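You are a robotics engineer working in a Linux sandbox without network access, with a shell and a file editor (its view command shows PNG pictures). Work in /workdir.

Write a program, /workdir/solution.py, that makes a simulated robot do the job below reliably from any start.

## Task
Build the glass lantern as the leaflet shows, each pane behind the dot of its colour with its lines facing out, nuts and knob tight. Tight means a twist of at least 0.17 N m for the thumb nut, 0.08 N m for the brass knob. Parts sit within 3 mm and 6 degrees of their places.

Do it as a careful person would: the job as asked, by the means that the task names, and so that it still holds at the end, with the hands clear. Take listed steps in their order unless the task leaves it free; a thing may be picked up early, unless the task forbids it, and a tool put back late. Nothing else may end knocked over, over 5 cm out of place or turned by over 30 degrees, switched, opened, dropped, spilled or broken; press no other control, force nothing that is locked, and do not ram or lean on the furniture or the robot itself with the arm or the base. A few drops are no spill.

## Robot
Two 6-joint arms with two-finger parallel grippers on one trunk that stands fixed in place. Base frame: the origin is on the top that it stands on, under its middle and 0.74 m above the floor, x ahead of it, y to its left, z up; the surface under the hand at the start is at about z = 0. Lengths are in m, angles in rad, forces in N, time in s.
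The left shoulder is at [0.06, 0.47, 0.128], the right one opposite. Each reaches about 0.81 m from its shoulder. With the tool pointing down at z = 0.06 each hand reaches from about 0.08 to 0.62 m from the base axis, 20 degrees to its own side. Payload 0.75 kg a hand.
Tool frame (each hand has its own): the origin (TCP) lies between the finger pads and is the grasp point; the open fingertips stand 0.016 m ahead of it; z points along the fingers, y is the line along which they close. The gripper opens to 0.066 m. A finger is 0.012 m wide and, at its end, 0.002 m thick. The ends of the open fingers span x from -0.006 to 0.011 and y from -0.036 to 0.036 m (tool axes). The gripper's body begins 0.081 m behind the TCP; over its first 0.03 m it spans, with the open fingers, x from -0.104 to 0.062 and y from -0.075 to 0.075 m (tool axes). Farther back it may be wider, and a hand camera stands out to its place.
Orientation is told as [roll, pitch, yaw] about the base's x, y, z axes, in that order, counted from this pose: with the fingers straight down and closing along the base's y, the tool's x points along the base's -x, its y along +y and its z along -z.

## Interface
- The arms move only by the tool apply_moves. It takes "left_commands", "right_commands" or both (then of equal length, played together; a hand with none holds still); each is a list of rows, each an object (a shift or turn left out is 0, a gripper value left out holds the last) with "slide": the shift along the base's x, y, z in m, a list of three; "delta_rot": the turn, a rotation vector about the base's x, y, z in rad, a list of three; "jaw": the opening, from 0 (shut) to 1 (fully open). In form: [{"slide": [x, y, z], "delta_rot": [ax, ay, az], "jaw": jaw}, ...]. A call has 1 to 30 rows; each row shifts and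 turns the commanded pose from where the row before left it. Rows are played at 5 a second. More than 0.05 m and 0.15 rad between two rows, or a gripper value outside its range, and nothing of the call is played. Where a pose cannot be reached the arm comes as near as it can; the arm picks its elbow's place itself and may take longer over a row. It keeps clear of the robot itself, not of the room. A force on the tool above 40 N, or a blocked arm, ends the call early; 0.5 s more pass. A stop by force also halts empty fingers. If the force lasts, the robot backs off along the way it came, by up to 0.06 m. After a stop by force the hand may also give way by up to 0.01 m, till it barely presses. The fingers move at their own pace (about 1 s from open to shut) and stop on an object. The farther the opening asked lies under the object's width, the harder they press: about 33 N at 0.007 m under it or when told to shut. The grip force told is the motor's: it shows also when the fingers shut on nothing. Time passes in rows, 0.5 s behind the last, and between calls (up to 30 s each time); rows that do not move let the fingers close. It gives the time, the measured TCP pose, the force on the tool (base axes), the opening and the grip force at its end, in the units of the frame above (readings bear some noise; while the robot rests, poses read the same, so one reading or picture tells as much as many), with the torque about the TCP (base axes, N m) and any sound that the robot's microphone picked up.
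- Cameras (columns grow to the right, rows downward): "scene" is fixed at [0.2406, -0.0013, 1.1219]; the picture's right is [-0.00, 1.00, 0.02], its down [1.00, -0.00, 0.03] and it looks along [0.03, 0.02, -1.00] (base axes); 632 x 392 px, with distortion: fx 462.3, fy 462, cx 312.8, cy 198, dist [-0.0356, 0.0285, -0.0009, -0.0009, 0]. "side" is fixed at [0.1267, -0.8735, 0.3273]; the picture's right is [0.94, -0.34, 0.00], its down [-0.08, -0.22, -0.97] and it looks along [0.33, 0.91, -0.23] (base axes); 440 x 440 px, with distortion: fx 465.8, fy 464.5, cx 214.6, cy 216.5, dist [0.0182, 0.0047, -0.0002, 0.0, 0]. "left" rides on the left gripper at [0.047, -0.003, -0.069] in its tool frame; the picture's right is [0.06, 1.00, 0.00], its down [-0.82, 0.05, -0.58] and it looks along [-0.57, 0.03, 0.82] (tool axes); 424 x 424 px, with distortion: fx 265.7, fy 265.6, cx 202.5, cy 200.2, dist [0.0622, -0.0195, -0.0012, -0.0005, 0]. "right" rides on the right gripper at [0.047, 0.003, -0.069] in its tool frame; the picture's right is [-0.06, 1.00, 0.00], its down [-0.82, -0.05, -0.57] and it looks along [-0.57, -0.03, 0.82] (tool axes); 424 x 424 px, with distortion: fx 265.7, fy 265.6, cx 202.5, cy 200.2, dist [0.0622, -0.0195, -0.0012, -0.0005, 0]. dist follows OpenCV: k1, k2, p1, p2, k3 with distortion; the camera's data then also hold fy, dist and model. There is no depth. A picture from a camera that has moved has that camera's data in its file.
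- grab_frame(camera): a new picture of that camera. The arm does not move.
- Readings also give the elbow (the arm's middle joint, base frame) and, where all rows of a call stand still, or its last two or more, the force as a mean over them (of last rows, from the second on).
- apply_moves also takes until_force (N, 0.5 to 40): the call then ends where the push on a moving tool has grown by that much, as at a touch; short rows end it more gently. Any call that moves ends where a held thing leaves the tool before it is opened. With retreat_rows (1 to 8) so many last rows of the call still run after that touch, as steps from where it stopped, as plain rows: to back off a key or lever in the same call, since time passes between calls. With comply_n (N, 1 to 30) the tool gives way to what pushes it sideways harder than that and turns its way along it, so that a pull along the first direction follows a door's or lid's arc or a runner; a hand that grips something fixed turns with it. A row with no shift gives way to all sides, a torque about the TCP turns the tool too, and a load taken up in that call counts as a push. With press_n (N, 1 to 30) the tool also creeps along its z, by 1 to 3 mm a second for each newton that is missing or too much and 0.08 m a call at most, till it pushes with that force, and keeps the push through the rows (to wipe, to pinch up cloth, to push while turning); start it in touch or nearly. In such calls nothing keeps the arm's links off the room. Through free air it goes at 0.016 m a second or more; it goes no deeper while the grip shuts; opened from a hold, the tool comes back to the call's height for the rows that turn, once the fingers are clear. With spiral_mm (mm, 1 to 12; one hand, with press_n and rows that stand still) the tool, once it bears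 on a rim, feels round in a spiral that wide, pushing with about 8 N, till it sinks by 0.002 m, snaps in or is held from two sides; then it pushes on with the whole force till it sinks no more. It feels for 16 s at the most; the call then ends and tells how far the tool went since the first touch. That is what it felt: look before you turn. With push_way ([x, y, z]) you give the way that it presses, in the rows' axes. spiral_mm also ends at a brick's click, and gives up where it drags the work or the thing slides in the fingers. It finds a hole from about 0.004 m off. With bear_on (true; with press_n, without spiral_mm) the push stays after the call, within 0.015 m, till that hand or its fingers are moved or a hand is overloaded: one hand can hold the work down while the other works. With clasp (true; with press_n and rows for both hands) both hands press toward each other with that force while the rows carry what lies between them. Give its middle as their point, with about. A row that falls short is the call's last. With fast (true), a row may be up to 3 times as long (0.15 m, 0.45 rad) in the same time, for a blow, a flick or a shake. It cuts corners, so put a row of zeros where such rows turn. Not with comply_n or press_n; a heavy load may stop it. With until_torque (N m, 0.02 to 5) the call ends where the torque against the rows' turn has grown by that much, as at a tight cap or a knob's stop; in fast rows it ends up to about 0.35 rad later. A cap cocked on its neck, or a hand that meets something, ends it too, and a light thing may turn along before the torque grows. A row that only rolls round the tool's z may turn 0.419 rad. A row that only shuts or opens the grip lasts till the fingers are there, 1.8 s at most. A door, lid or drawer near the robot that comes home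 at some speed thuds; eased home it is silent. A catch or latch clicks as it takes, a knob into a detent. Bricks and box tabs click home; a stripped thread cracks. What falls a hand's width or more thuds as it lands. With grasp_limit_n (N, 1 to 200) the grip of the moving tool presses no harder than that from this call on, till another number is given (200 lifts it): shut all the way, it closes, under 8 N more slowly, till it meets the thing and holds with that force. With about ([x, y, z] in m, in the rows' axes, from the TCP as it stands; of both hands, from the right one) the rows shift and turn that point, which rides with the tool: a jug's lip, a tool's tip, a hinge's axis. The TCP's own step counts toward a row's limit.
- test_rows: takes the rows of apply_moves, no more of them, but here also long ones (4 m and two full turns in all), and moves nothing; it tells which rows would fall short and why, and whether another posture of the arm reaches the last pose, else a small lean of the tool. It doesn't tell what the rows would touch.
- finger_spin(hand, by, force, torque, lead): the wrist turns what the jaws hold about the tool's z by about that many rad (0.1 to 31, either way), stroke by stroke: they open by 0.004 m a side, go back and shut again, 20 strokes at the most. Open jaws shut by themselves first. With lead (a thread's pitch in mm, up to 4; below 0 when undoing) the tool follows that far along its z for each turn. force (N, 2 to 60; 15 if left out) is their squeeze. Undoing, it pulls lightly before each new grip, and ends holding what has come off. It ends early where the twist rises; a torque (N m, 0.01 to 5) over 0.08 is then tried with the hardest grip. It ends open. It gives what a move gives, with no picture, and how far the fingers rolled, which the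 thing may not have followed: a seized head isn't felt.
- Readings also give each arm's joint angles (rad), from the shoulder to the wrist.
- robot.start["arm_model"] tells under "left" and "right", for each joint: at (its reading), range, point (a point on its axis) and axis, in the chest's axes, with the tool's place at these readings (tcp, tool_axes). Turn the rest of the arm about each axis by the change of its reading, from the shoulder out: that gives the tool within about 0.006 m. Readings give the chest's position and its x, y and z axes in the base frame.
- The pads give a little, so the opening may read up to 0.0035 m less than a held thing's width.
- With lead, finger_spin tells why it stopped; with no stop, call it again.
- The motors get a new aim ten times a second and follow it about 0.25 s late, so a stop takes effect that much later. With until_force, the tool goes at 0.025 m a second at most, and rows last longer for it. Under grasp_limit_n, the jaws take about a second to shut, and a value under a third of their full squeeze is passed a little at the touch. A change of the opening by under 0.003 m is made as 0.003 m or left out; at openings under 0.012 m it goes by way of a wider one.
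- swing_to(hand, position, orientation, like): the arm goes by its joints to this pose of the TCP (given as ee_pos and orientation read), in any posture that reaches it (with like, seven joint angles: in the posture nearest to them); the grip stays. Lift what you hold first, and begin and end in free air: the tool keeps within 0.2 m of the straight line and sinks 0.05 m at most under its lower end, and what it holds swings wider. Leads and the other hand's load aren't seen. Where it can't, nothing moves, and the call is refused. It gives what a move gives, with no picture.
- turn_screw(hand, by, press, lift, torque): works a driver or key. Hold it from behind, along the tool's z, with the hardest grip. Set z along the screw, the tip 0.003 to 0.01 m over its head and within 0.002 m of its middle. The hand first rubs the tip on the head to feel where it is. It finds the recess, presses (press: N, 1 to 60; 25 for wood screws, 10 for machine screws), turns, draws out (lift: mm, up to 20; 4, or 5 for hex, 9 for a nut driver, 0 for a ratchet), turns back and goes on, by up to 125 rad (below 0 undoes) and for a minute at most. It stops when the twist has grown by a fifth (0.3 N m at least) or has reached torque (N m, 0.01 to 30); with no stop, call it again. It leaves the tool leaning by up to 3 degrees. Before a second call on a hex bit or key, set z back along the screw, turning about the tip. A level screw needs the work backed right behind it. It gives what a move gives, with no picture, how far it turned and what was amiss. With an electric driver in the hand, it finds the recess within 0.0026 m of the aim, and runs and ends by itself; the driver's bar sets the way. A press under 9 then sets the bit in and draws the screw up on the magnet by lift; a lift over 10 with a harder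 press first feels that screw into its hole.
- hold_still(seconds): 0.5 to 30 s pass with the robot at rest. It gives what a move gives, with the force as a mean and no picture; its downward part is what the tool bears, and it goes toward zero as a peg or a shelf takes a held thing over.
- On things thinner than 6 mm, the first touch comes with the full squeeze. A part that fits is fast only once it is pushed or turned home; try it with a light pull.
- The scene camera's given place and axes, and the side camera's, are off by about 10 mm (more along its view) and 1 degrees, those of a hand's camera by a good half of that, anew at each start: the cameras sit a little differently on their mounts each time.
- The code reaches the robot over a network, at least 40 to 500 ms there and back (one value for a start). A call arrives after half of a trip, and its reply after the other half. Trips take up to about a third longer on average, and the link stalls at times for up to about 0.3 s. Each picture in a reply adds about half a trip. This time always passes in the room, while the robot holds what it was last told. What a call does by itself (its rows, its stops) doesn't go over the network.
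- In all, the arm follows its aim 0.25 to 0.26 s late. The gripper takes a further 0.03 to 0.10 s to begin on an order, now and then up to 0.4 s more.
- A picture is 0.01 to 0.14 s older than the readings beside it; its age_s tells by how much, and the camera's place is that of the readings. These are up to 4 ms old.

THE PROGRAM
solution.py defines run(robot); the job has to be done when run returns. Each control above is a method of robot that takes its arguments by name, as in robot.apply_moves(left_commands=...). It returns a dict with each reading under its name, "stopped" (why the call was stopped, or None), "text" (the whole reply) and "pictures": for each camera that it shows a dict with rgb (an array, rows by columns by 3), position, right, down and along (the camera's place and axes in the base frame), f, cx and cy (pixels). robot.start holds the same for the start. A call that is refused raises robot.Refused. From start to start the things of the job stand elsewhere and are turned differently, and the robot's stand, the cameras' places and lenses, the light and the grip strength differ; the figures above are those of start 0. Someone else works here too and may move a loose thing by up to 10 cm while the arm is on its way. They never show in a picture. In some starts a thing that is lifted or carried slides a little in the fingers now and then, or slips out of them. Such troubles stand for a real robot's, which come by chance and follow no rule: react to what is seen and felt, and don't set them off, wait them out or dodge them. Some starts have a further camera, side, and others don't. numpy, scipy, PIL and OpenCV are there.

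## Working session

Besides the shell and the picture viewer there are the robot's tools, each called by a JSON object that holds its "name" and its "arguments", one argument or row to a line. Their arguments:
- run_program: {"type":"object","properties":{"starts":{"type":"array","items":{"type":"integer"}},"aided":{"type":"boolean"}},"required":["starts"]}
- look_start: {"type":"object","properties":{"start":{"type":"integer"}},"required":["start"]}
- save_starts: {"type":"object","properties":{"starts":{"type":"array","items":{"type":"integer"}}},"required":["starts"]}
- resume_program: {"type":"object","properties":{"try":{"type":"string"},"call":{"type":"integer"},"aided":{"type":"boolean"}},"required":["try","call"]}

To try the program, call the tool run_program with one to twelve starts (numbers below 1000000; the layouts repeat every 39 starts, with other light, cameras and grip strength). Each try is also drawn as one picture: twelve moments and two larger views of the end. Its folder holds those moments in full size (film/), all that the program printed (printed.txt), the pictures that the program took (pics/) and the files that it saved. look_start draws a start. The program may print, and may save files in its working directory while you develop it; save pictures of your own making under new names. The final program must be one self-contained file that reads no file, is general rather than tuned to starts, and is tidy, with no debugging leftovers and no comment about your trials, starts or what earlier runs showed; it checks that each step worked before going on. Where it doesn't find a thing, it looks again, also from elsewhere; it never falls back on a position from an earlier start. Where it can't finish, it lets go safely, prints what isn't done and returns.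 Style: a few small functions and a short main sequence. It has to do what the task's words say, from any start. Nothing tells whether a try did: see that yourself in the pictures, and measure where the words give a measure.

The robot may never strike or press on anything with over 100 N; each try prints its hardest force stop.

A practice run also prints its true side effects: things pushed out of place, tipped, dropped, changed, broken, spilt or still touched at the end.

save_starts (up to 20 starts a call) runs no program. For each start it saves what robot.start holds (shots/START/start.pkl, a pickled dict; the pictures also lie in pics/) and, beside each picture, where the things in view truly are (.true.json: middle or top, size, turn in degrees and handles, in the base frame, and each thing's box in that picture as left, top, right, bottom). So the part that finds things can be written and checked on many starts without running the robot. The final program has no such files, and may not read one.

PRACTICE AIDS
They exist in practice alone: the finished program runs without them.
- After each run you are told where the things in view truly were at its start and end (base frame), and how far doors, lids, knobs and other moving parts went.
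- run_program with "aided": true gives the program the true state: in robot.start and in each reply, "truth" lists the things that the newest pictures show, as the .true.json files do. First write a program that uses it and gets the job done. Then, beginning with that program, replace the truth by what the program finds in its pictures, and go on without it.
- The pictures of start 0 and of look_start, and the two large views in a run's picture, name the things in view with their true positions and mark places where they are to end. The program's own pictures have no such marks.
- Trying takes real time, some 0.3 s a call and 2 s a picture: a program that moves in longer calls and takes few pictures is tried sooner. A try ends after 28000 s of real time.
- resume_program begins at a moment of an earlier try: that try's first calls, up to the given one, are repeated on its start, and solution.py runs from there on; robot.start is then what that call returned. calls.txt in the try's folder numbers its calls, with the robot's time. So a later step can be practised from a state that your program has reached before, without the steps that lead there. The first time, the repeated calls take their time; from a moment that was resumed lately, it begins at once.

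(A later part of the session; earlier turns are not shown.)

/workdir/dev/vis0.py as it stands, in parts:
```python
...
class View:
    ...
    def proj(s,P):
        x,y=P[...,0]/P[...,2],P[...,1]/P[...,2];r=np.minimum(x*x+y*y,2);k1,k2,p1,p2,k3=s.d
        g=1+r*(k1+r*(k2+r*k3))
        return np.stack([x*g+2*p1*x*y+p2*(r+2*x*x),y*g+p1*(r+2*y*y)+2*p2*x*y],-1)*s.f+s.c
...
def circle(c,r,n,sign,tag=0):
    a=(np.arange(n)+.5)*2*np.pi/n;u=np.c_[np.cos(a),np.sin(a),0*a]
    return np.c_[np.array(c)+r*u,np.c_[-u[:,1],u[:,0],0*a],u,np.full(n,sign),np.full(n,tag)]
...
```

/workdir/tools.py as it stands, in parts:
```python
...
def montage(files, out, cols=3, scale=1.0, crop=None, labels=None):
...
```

View /workdir/tmp/m1.png

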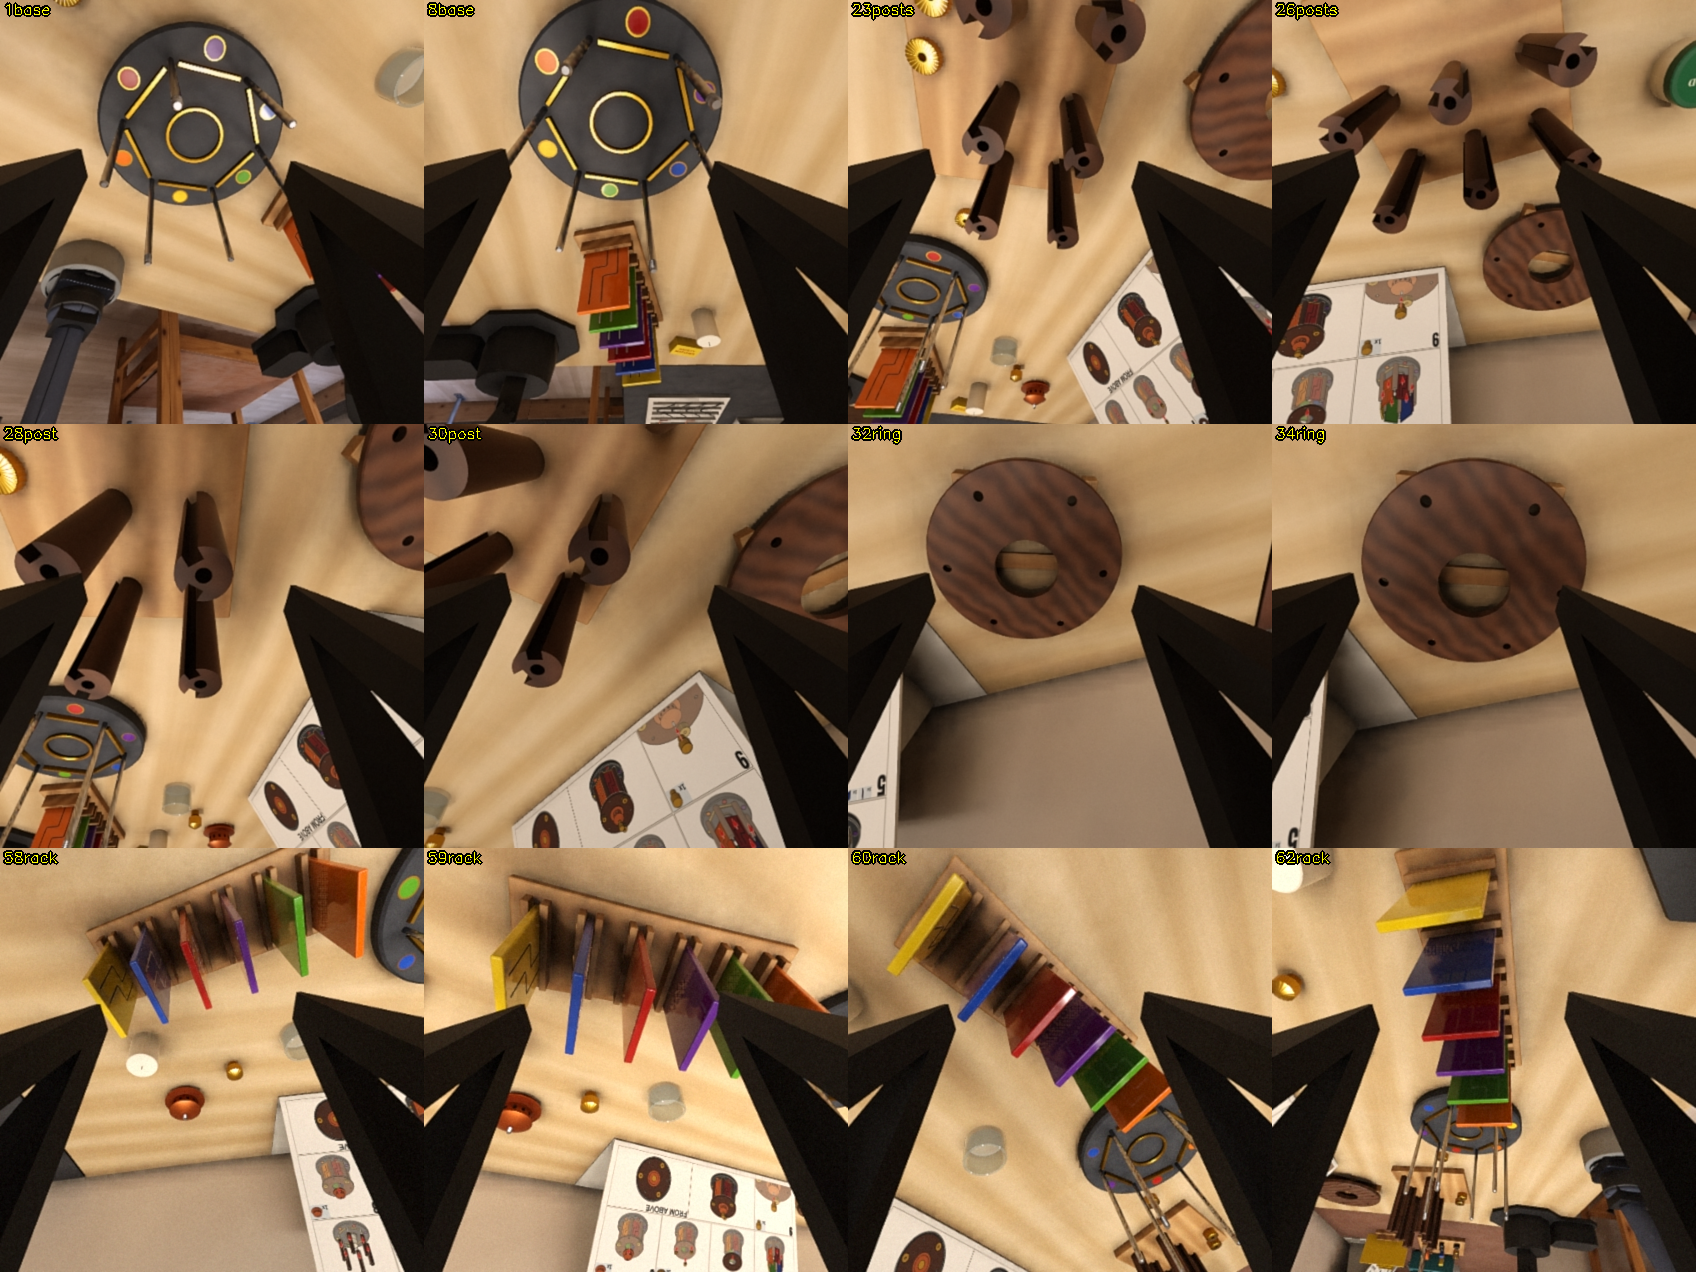

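View /workdir/tmp/m2.png

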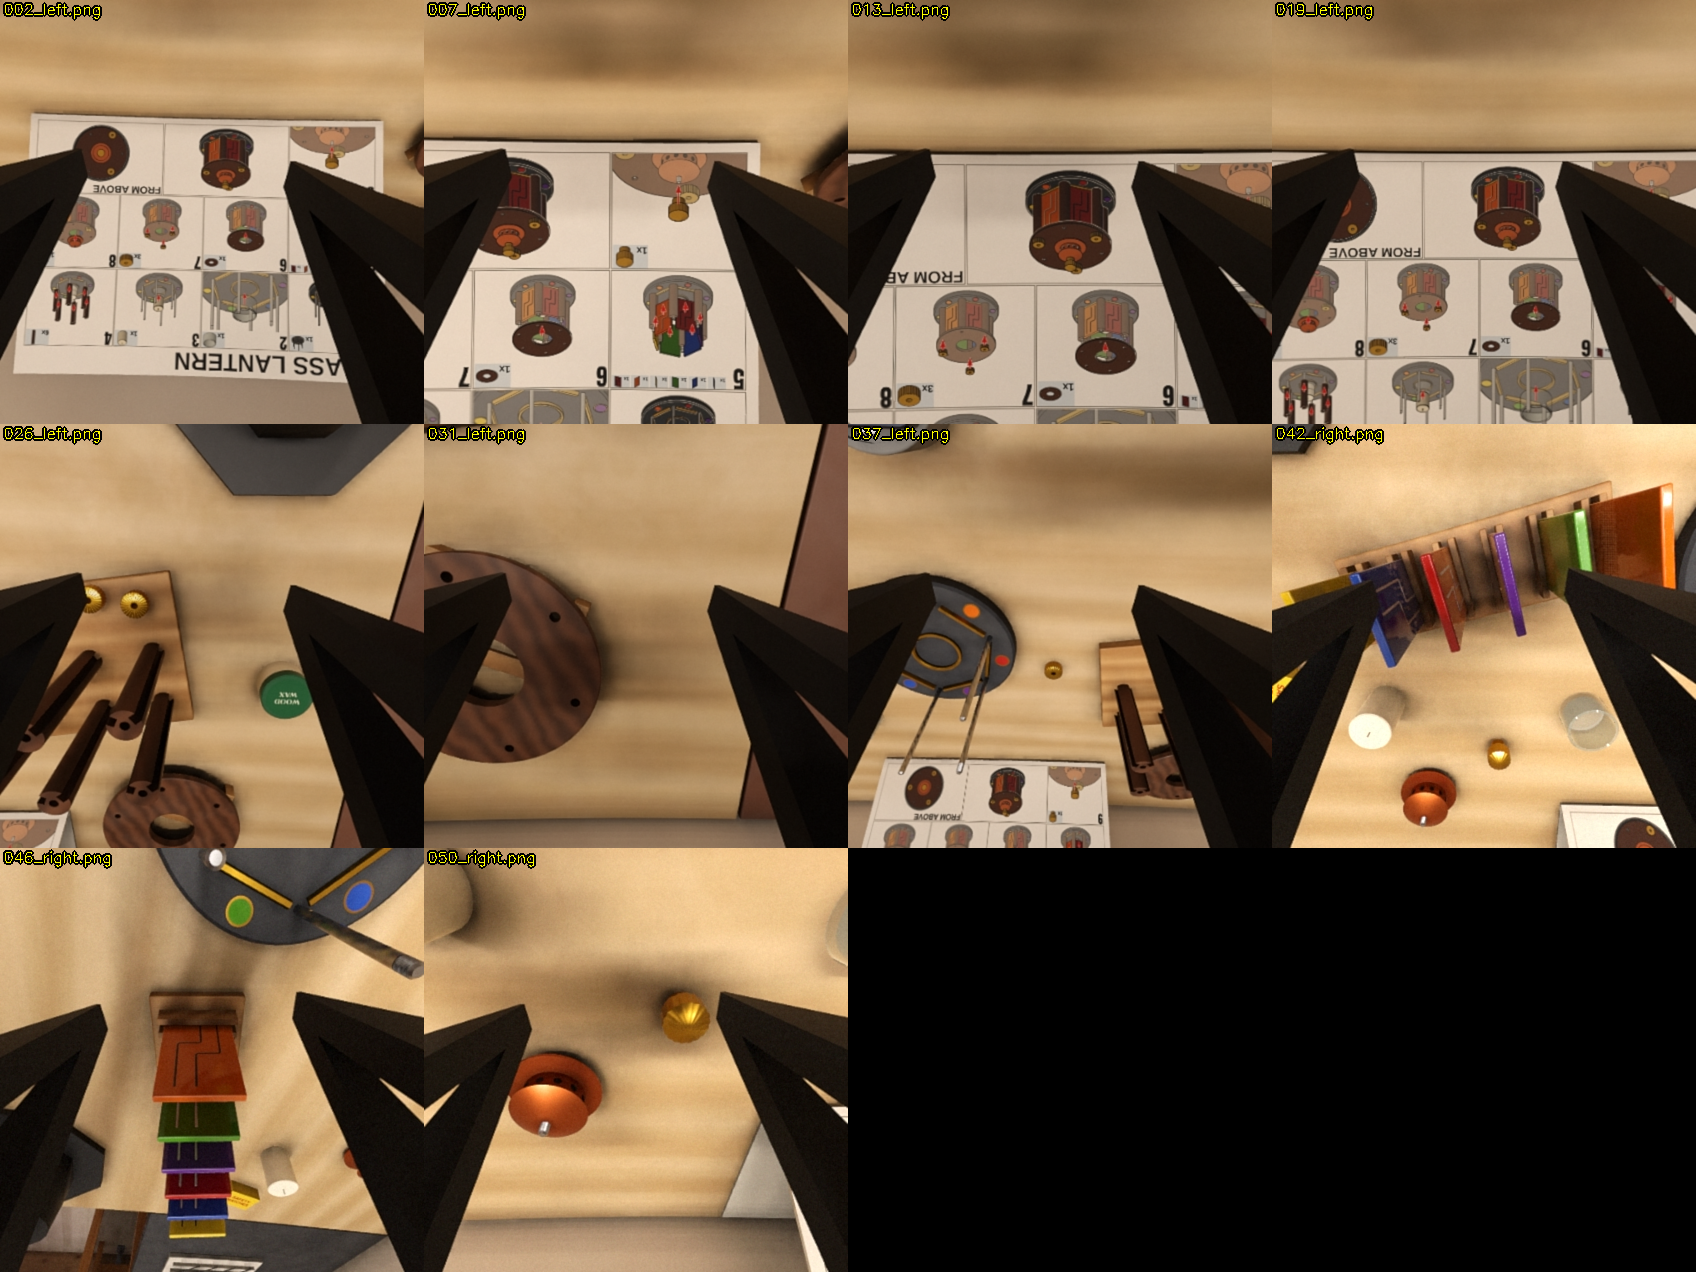

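```bash
cd /workdir && cat > dev/top.py <<'E'
from dev.vis0 import *
from tools import *
import json
ims=[]
for n in range(39):
    S=pickle.load(open(f'shots/{n}/start.pkl','rb'));v=View(S['pictures']['scene'])
    X,Y=np.meshgrid(np.arange(-.03,.70,.0032),np.arange(-.56,.56,.0032),indexing='ij')
    uv=v.proj(tr(inv(v.T),np.stack([X,Y,0*X+.01],-1)))
    im=cv2.remap(v.rgb[...,::-1],uv[...,0].astype('f'),uv[...,1].astype('f'),cv2.INTER_LINEAR)
    cv2.circle(im,(int((-.035+.56)/.0032),int((.21+.03)/.0032)),30,(0,255,0),1)
    ims.append(im)
montage(ims[:20],'tmp/m1.png',5,labels=range(20));montage(ims[20:],'tmp/m2.png',5,labels=range(20,39))
E
python3 -m dev.top
```

```text
(no output)
```

View /workdir/tmp/m1.png

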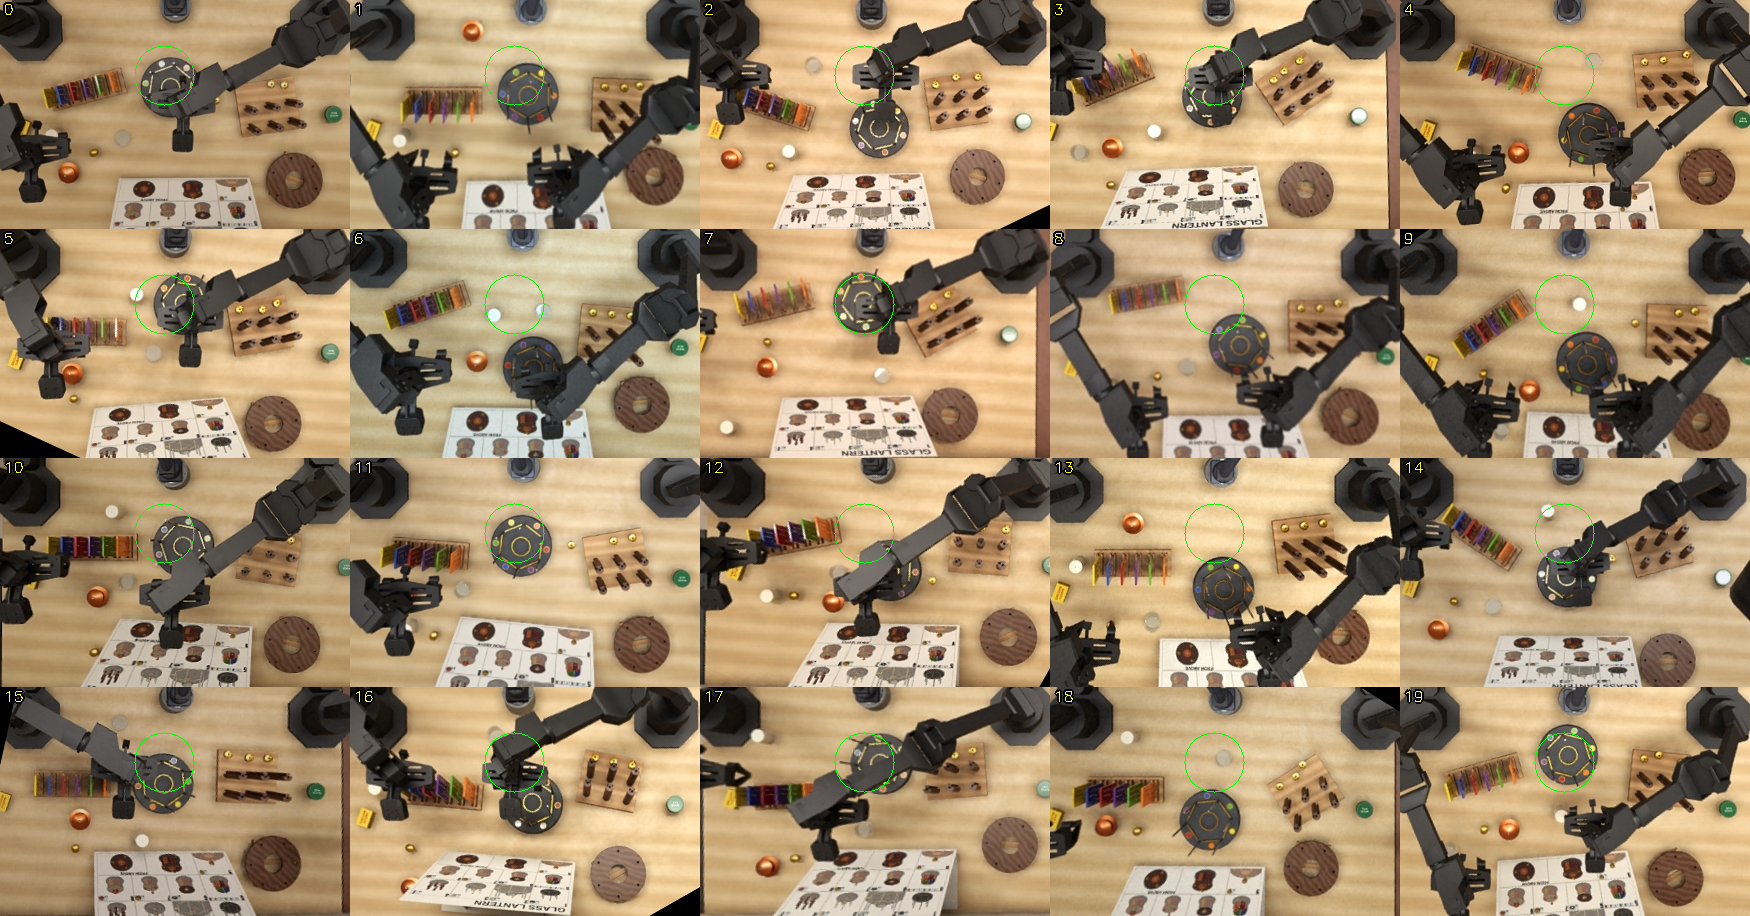

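View /workdir/tmp/m2.png

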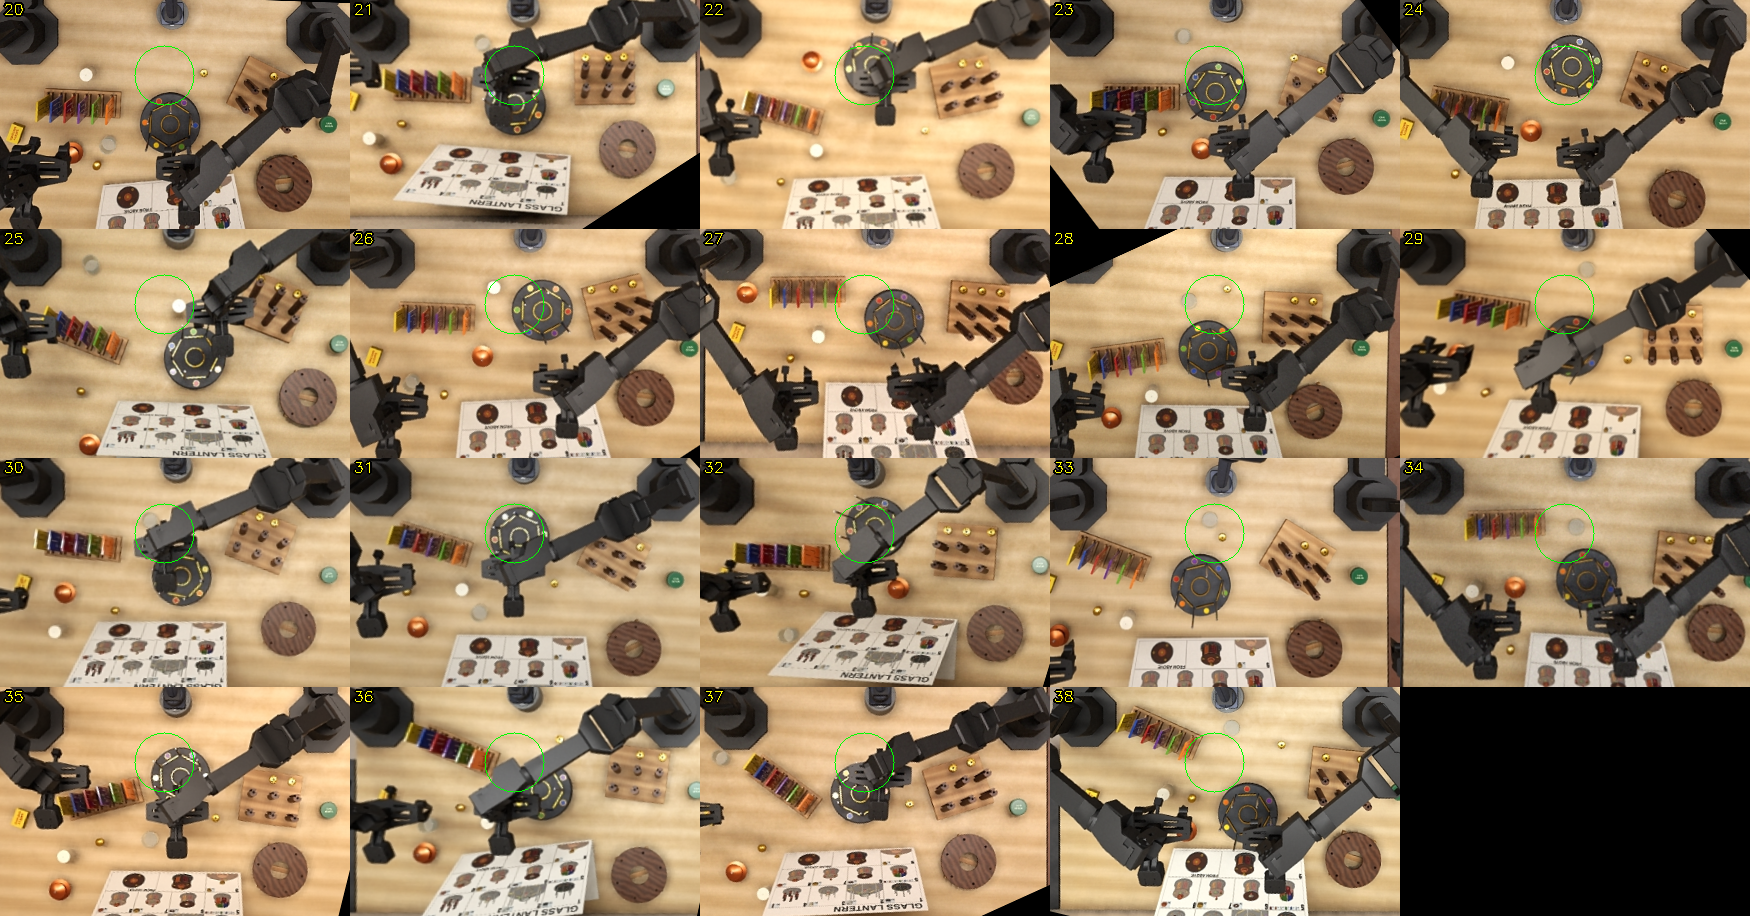

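```bash
cd /workdir
python3 -c "
import pickle,numpy as np,json
np.set_printoptions(precision=4,suppress=True,linewidth=170)
for n in (0,7):
  S=pickle.load(open(f'shots/{n}/start.pkl','rb'));print(S.keys(),S['chest position'],S['chest axes'])
  for h in ('left','right'):
    m=S['arm_model'][h]
    print(h,m['at'],m['range'],m['point'],m['tcp'])
d=[]
for n in range(39):
  T=json.load(open(f'shots/{n}/pics/000_side.true.json' if 0 else f'shots/{n}/pics/000_scene.true.json'))['things']
  d.append((len({t['yaw'] for t in T if 'pane' in t['name']}),len({t['yaw'] for t in T if 'post' in t['name']})))
print(d)
"; cat runs/008_start0/printed.txt | head -30; cat runs/008_start0/calls.txt | head -12; df -h . | tail -1
```

```text
dict_keys(['stopped', 'text', 'time', 'left_ee_pos', 'left_orientation', 'left_ft_force', 'left_wrist_torque', 'left_gripper_width', 'left_finger_force', 'left_joint angles', 'left_elbow', 'right_ee_pos', 'right_orientation', 'right_ft_force', 'right_wrist_torque', 'right_gripper_width', 'right_finger_force', 'right_joint angles', 'right_elbow', 'chest position', 'chest axes', 'pictures', 'arm_model']) [0.0001, 0.0001, 0.128] [[1.0, 0.0004, 0.0], [-0.0004, 1.0, 0.0], [0.0, 0.0, 1.0]]
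left [1.09851, 0.58713, 0.0, 0.74159, 0.0007, 1.82858, 1.09659] [[-3.05433, 3.05433], [-1.81514, 1.22173], [0.0, 0.0], [0.03491, 3.10669], [-3.05433, 3.05433], [-1.8326, 2.19911], [-3.05433, 3.05433]] [[0.06, 0.47, -0.048], [0.06, 0.47, 0.0], [0.06, 0.47, 0.0], [0.1581, 0.2778, 0.2168], [0.2465, 0.1049, 0.2648], [0.2906, 0.0185, 0.2887], [0.2898, 0.0199, 0.184]] [0.2892, 0.0212, 0.089]
right [0.43145, -0.00105, 0.0, 1.47655, 0.00157, 1.67779, 0.42918] [[-3.05433, 3.05433], [-1.81514, 1.22173], [0.0, 0.0], [0.03491, 3.10669], [-3.05433, 3.05433], [-1.8326, 2.19911], [-3.05433, 3.05433]] [[0.06, -0.47, -0.048], [0.06, -0.47, 0.0], [0.06, -0.47, 0.0], [0.1138, -0.4452, 0.3001], [0.2947, -0.362, 0.3191], [0.3851, -0.3203, 0.3286], [0.3839, -0.3207, 0.2239]] [0.3829, -0.321, 0.1289]
dict_keys(['stopped', 'text', 'time', 'left_ee_pos', 'left_orientation', 'left_ft_force', 'left_wrist_torque', 'left_gripper_width', 'left_finger_force', 'left_joint angles', 'left_elbow', 'right_ee_pos', 'right_orientation', 'right_ft_force', 'right_wrist_torque', 'right_gripper_width', 'right_finger_force', 'right_joint angles', 'right_elbow', 'chest position', 'chest axes', 'pictures', 'arm_model']) [0.0001, -0.0001, 0.1281] [[1.0, 0.0, 0.0], [0.0, 1.0, 0.0], [0.0, 0.0, 1.0]]
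left [1.1116, 0.69604, 0.0, 0.54699, 0.00035, 1.91358, 1.10951] [[-3.05433, 3.05433], [-1.81514, 1.22173], [0.0, 0.0], [0.03491, 3.10669], [-3.05433, 3.05433], [-1.8326, 2.19911], [-3.05433, 3.05433]] [[0.06, 0.47, -0.048], [0.06, 0.47, 0.0], [0.06, 0.47, 0.0], [0.1655, 0.2566, 0.1921], [0.2495, 0.0869, 0.2565], [0.2914, 0.002, 0.2887], [0.2907, 0.0034, 0.184]] [0.2901, 0.0047, 0.089]
right [0.05201, -0.24941, 0.0, 1.66382, -0.00244, 1.73538, 0.05323] [[-3.05433, 3.05433], [-1.81514, 1.22173], [0.0, 0.0], [0.03491, 3.10669], [-3.05433, 3.05433], [-1.8326, 2.19911], [-3.05433, 3.05433]] [[0.06, -0.47, -0.048], [0.06, -0.47, 0.0], [0.06, -0.47, 0.0], [0.0437, -0.4708, 0.3055], [0.241, -0.4606, 0.3366], [0.3396, -0.4555, 0.3522], [0.3388, -0.4558, 0.2474]] [0.3381, -0.456, 0.1524]
[(1, 1), (1, 1), (1, 1), (1, 1), (1, 1), (1, 1), (1, 1), (1, 1), (1, 1), (1, 1), (1, 1), (1, 1), (1, 1), (1, 1), (1, 1), (1, 1), (1, 1), (1, 1), (1, 1), (1, 1), (1, 1), (1, 1), (1, 1), (1, 1), (1, 1), (1, 1), (1, 1), (1, 1), (1, 1), (1, 1), (1, 1), (1, 1), (1, 1), (1, 1), (1, 1), (1, 1), (1, 1), (1, 1), (1, 1)]
0.0057 [-3.4  -6.2   3.9   0.41 -0.09 -0.02]
[ 0.2091 -0.0805  0.1019] [ 8.4   6.9  10.1  -0.26  0.31  0.01]
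[ 0.209  -0.0806  0.1018] [16.1  10.4   9.6  -0.14  0.33 -0.06]
[ 0.1991 -0.0824  0.0994] [15.2   8.6   7.   -0.32  0.18 -0.07]
[ 0.1801 -0.0823  0.0962] [ 7.7   4.3   3.    0.1  -0.02 -0.04]
[ 0.1703 -0.0825  0.0944] [ 7.3   3.9   1.3  -0.11  0.1  -0.09]
[ 0.1605 -0.0819  0.094 ] [ 7.2   4.3   0.    0.12  0.1  -0.1 ]
NOTE ['stopped in row 1 (right hand): the held thing left the tool; the commanded pose is now the measured one'] stopped in row 1 (right hand): the held thing left the tool; the commanded pose is now the measured one
[ 0.1582 -0.0817  0.0937] [ 0.2   0.6   0.7   0.    0.07 -0.02]
[ 0.1562 -0.0827  0.0926] [ 7.5   3.8   1.    0.32  0.18 -0.17]
[ 0.1548 -0.0828  0.0924] [-1.1  -0.6  -1.5   0.19 -0.1  -0.01]
1 3.5 s apply_moves
2 6.8 s apply_moves
3 7.2 s grab_frame
4 7.8 s grab_frame
5 12.4 s apply_moves
6 12.8 s grab_frame
7 13.3 s grab_frame
8 16.3 s apply_moves
9 16.7 s grab_frame
10 17.2 s grab_frame
11 24.3 s apply_moves
12 24.7 s grab_frame
/dev/vda        252G  2.0G   80G   3% /
```

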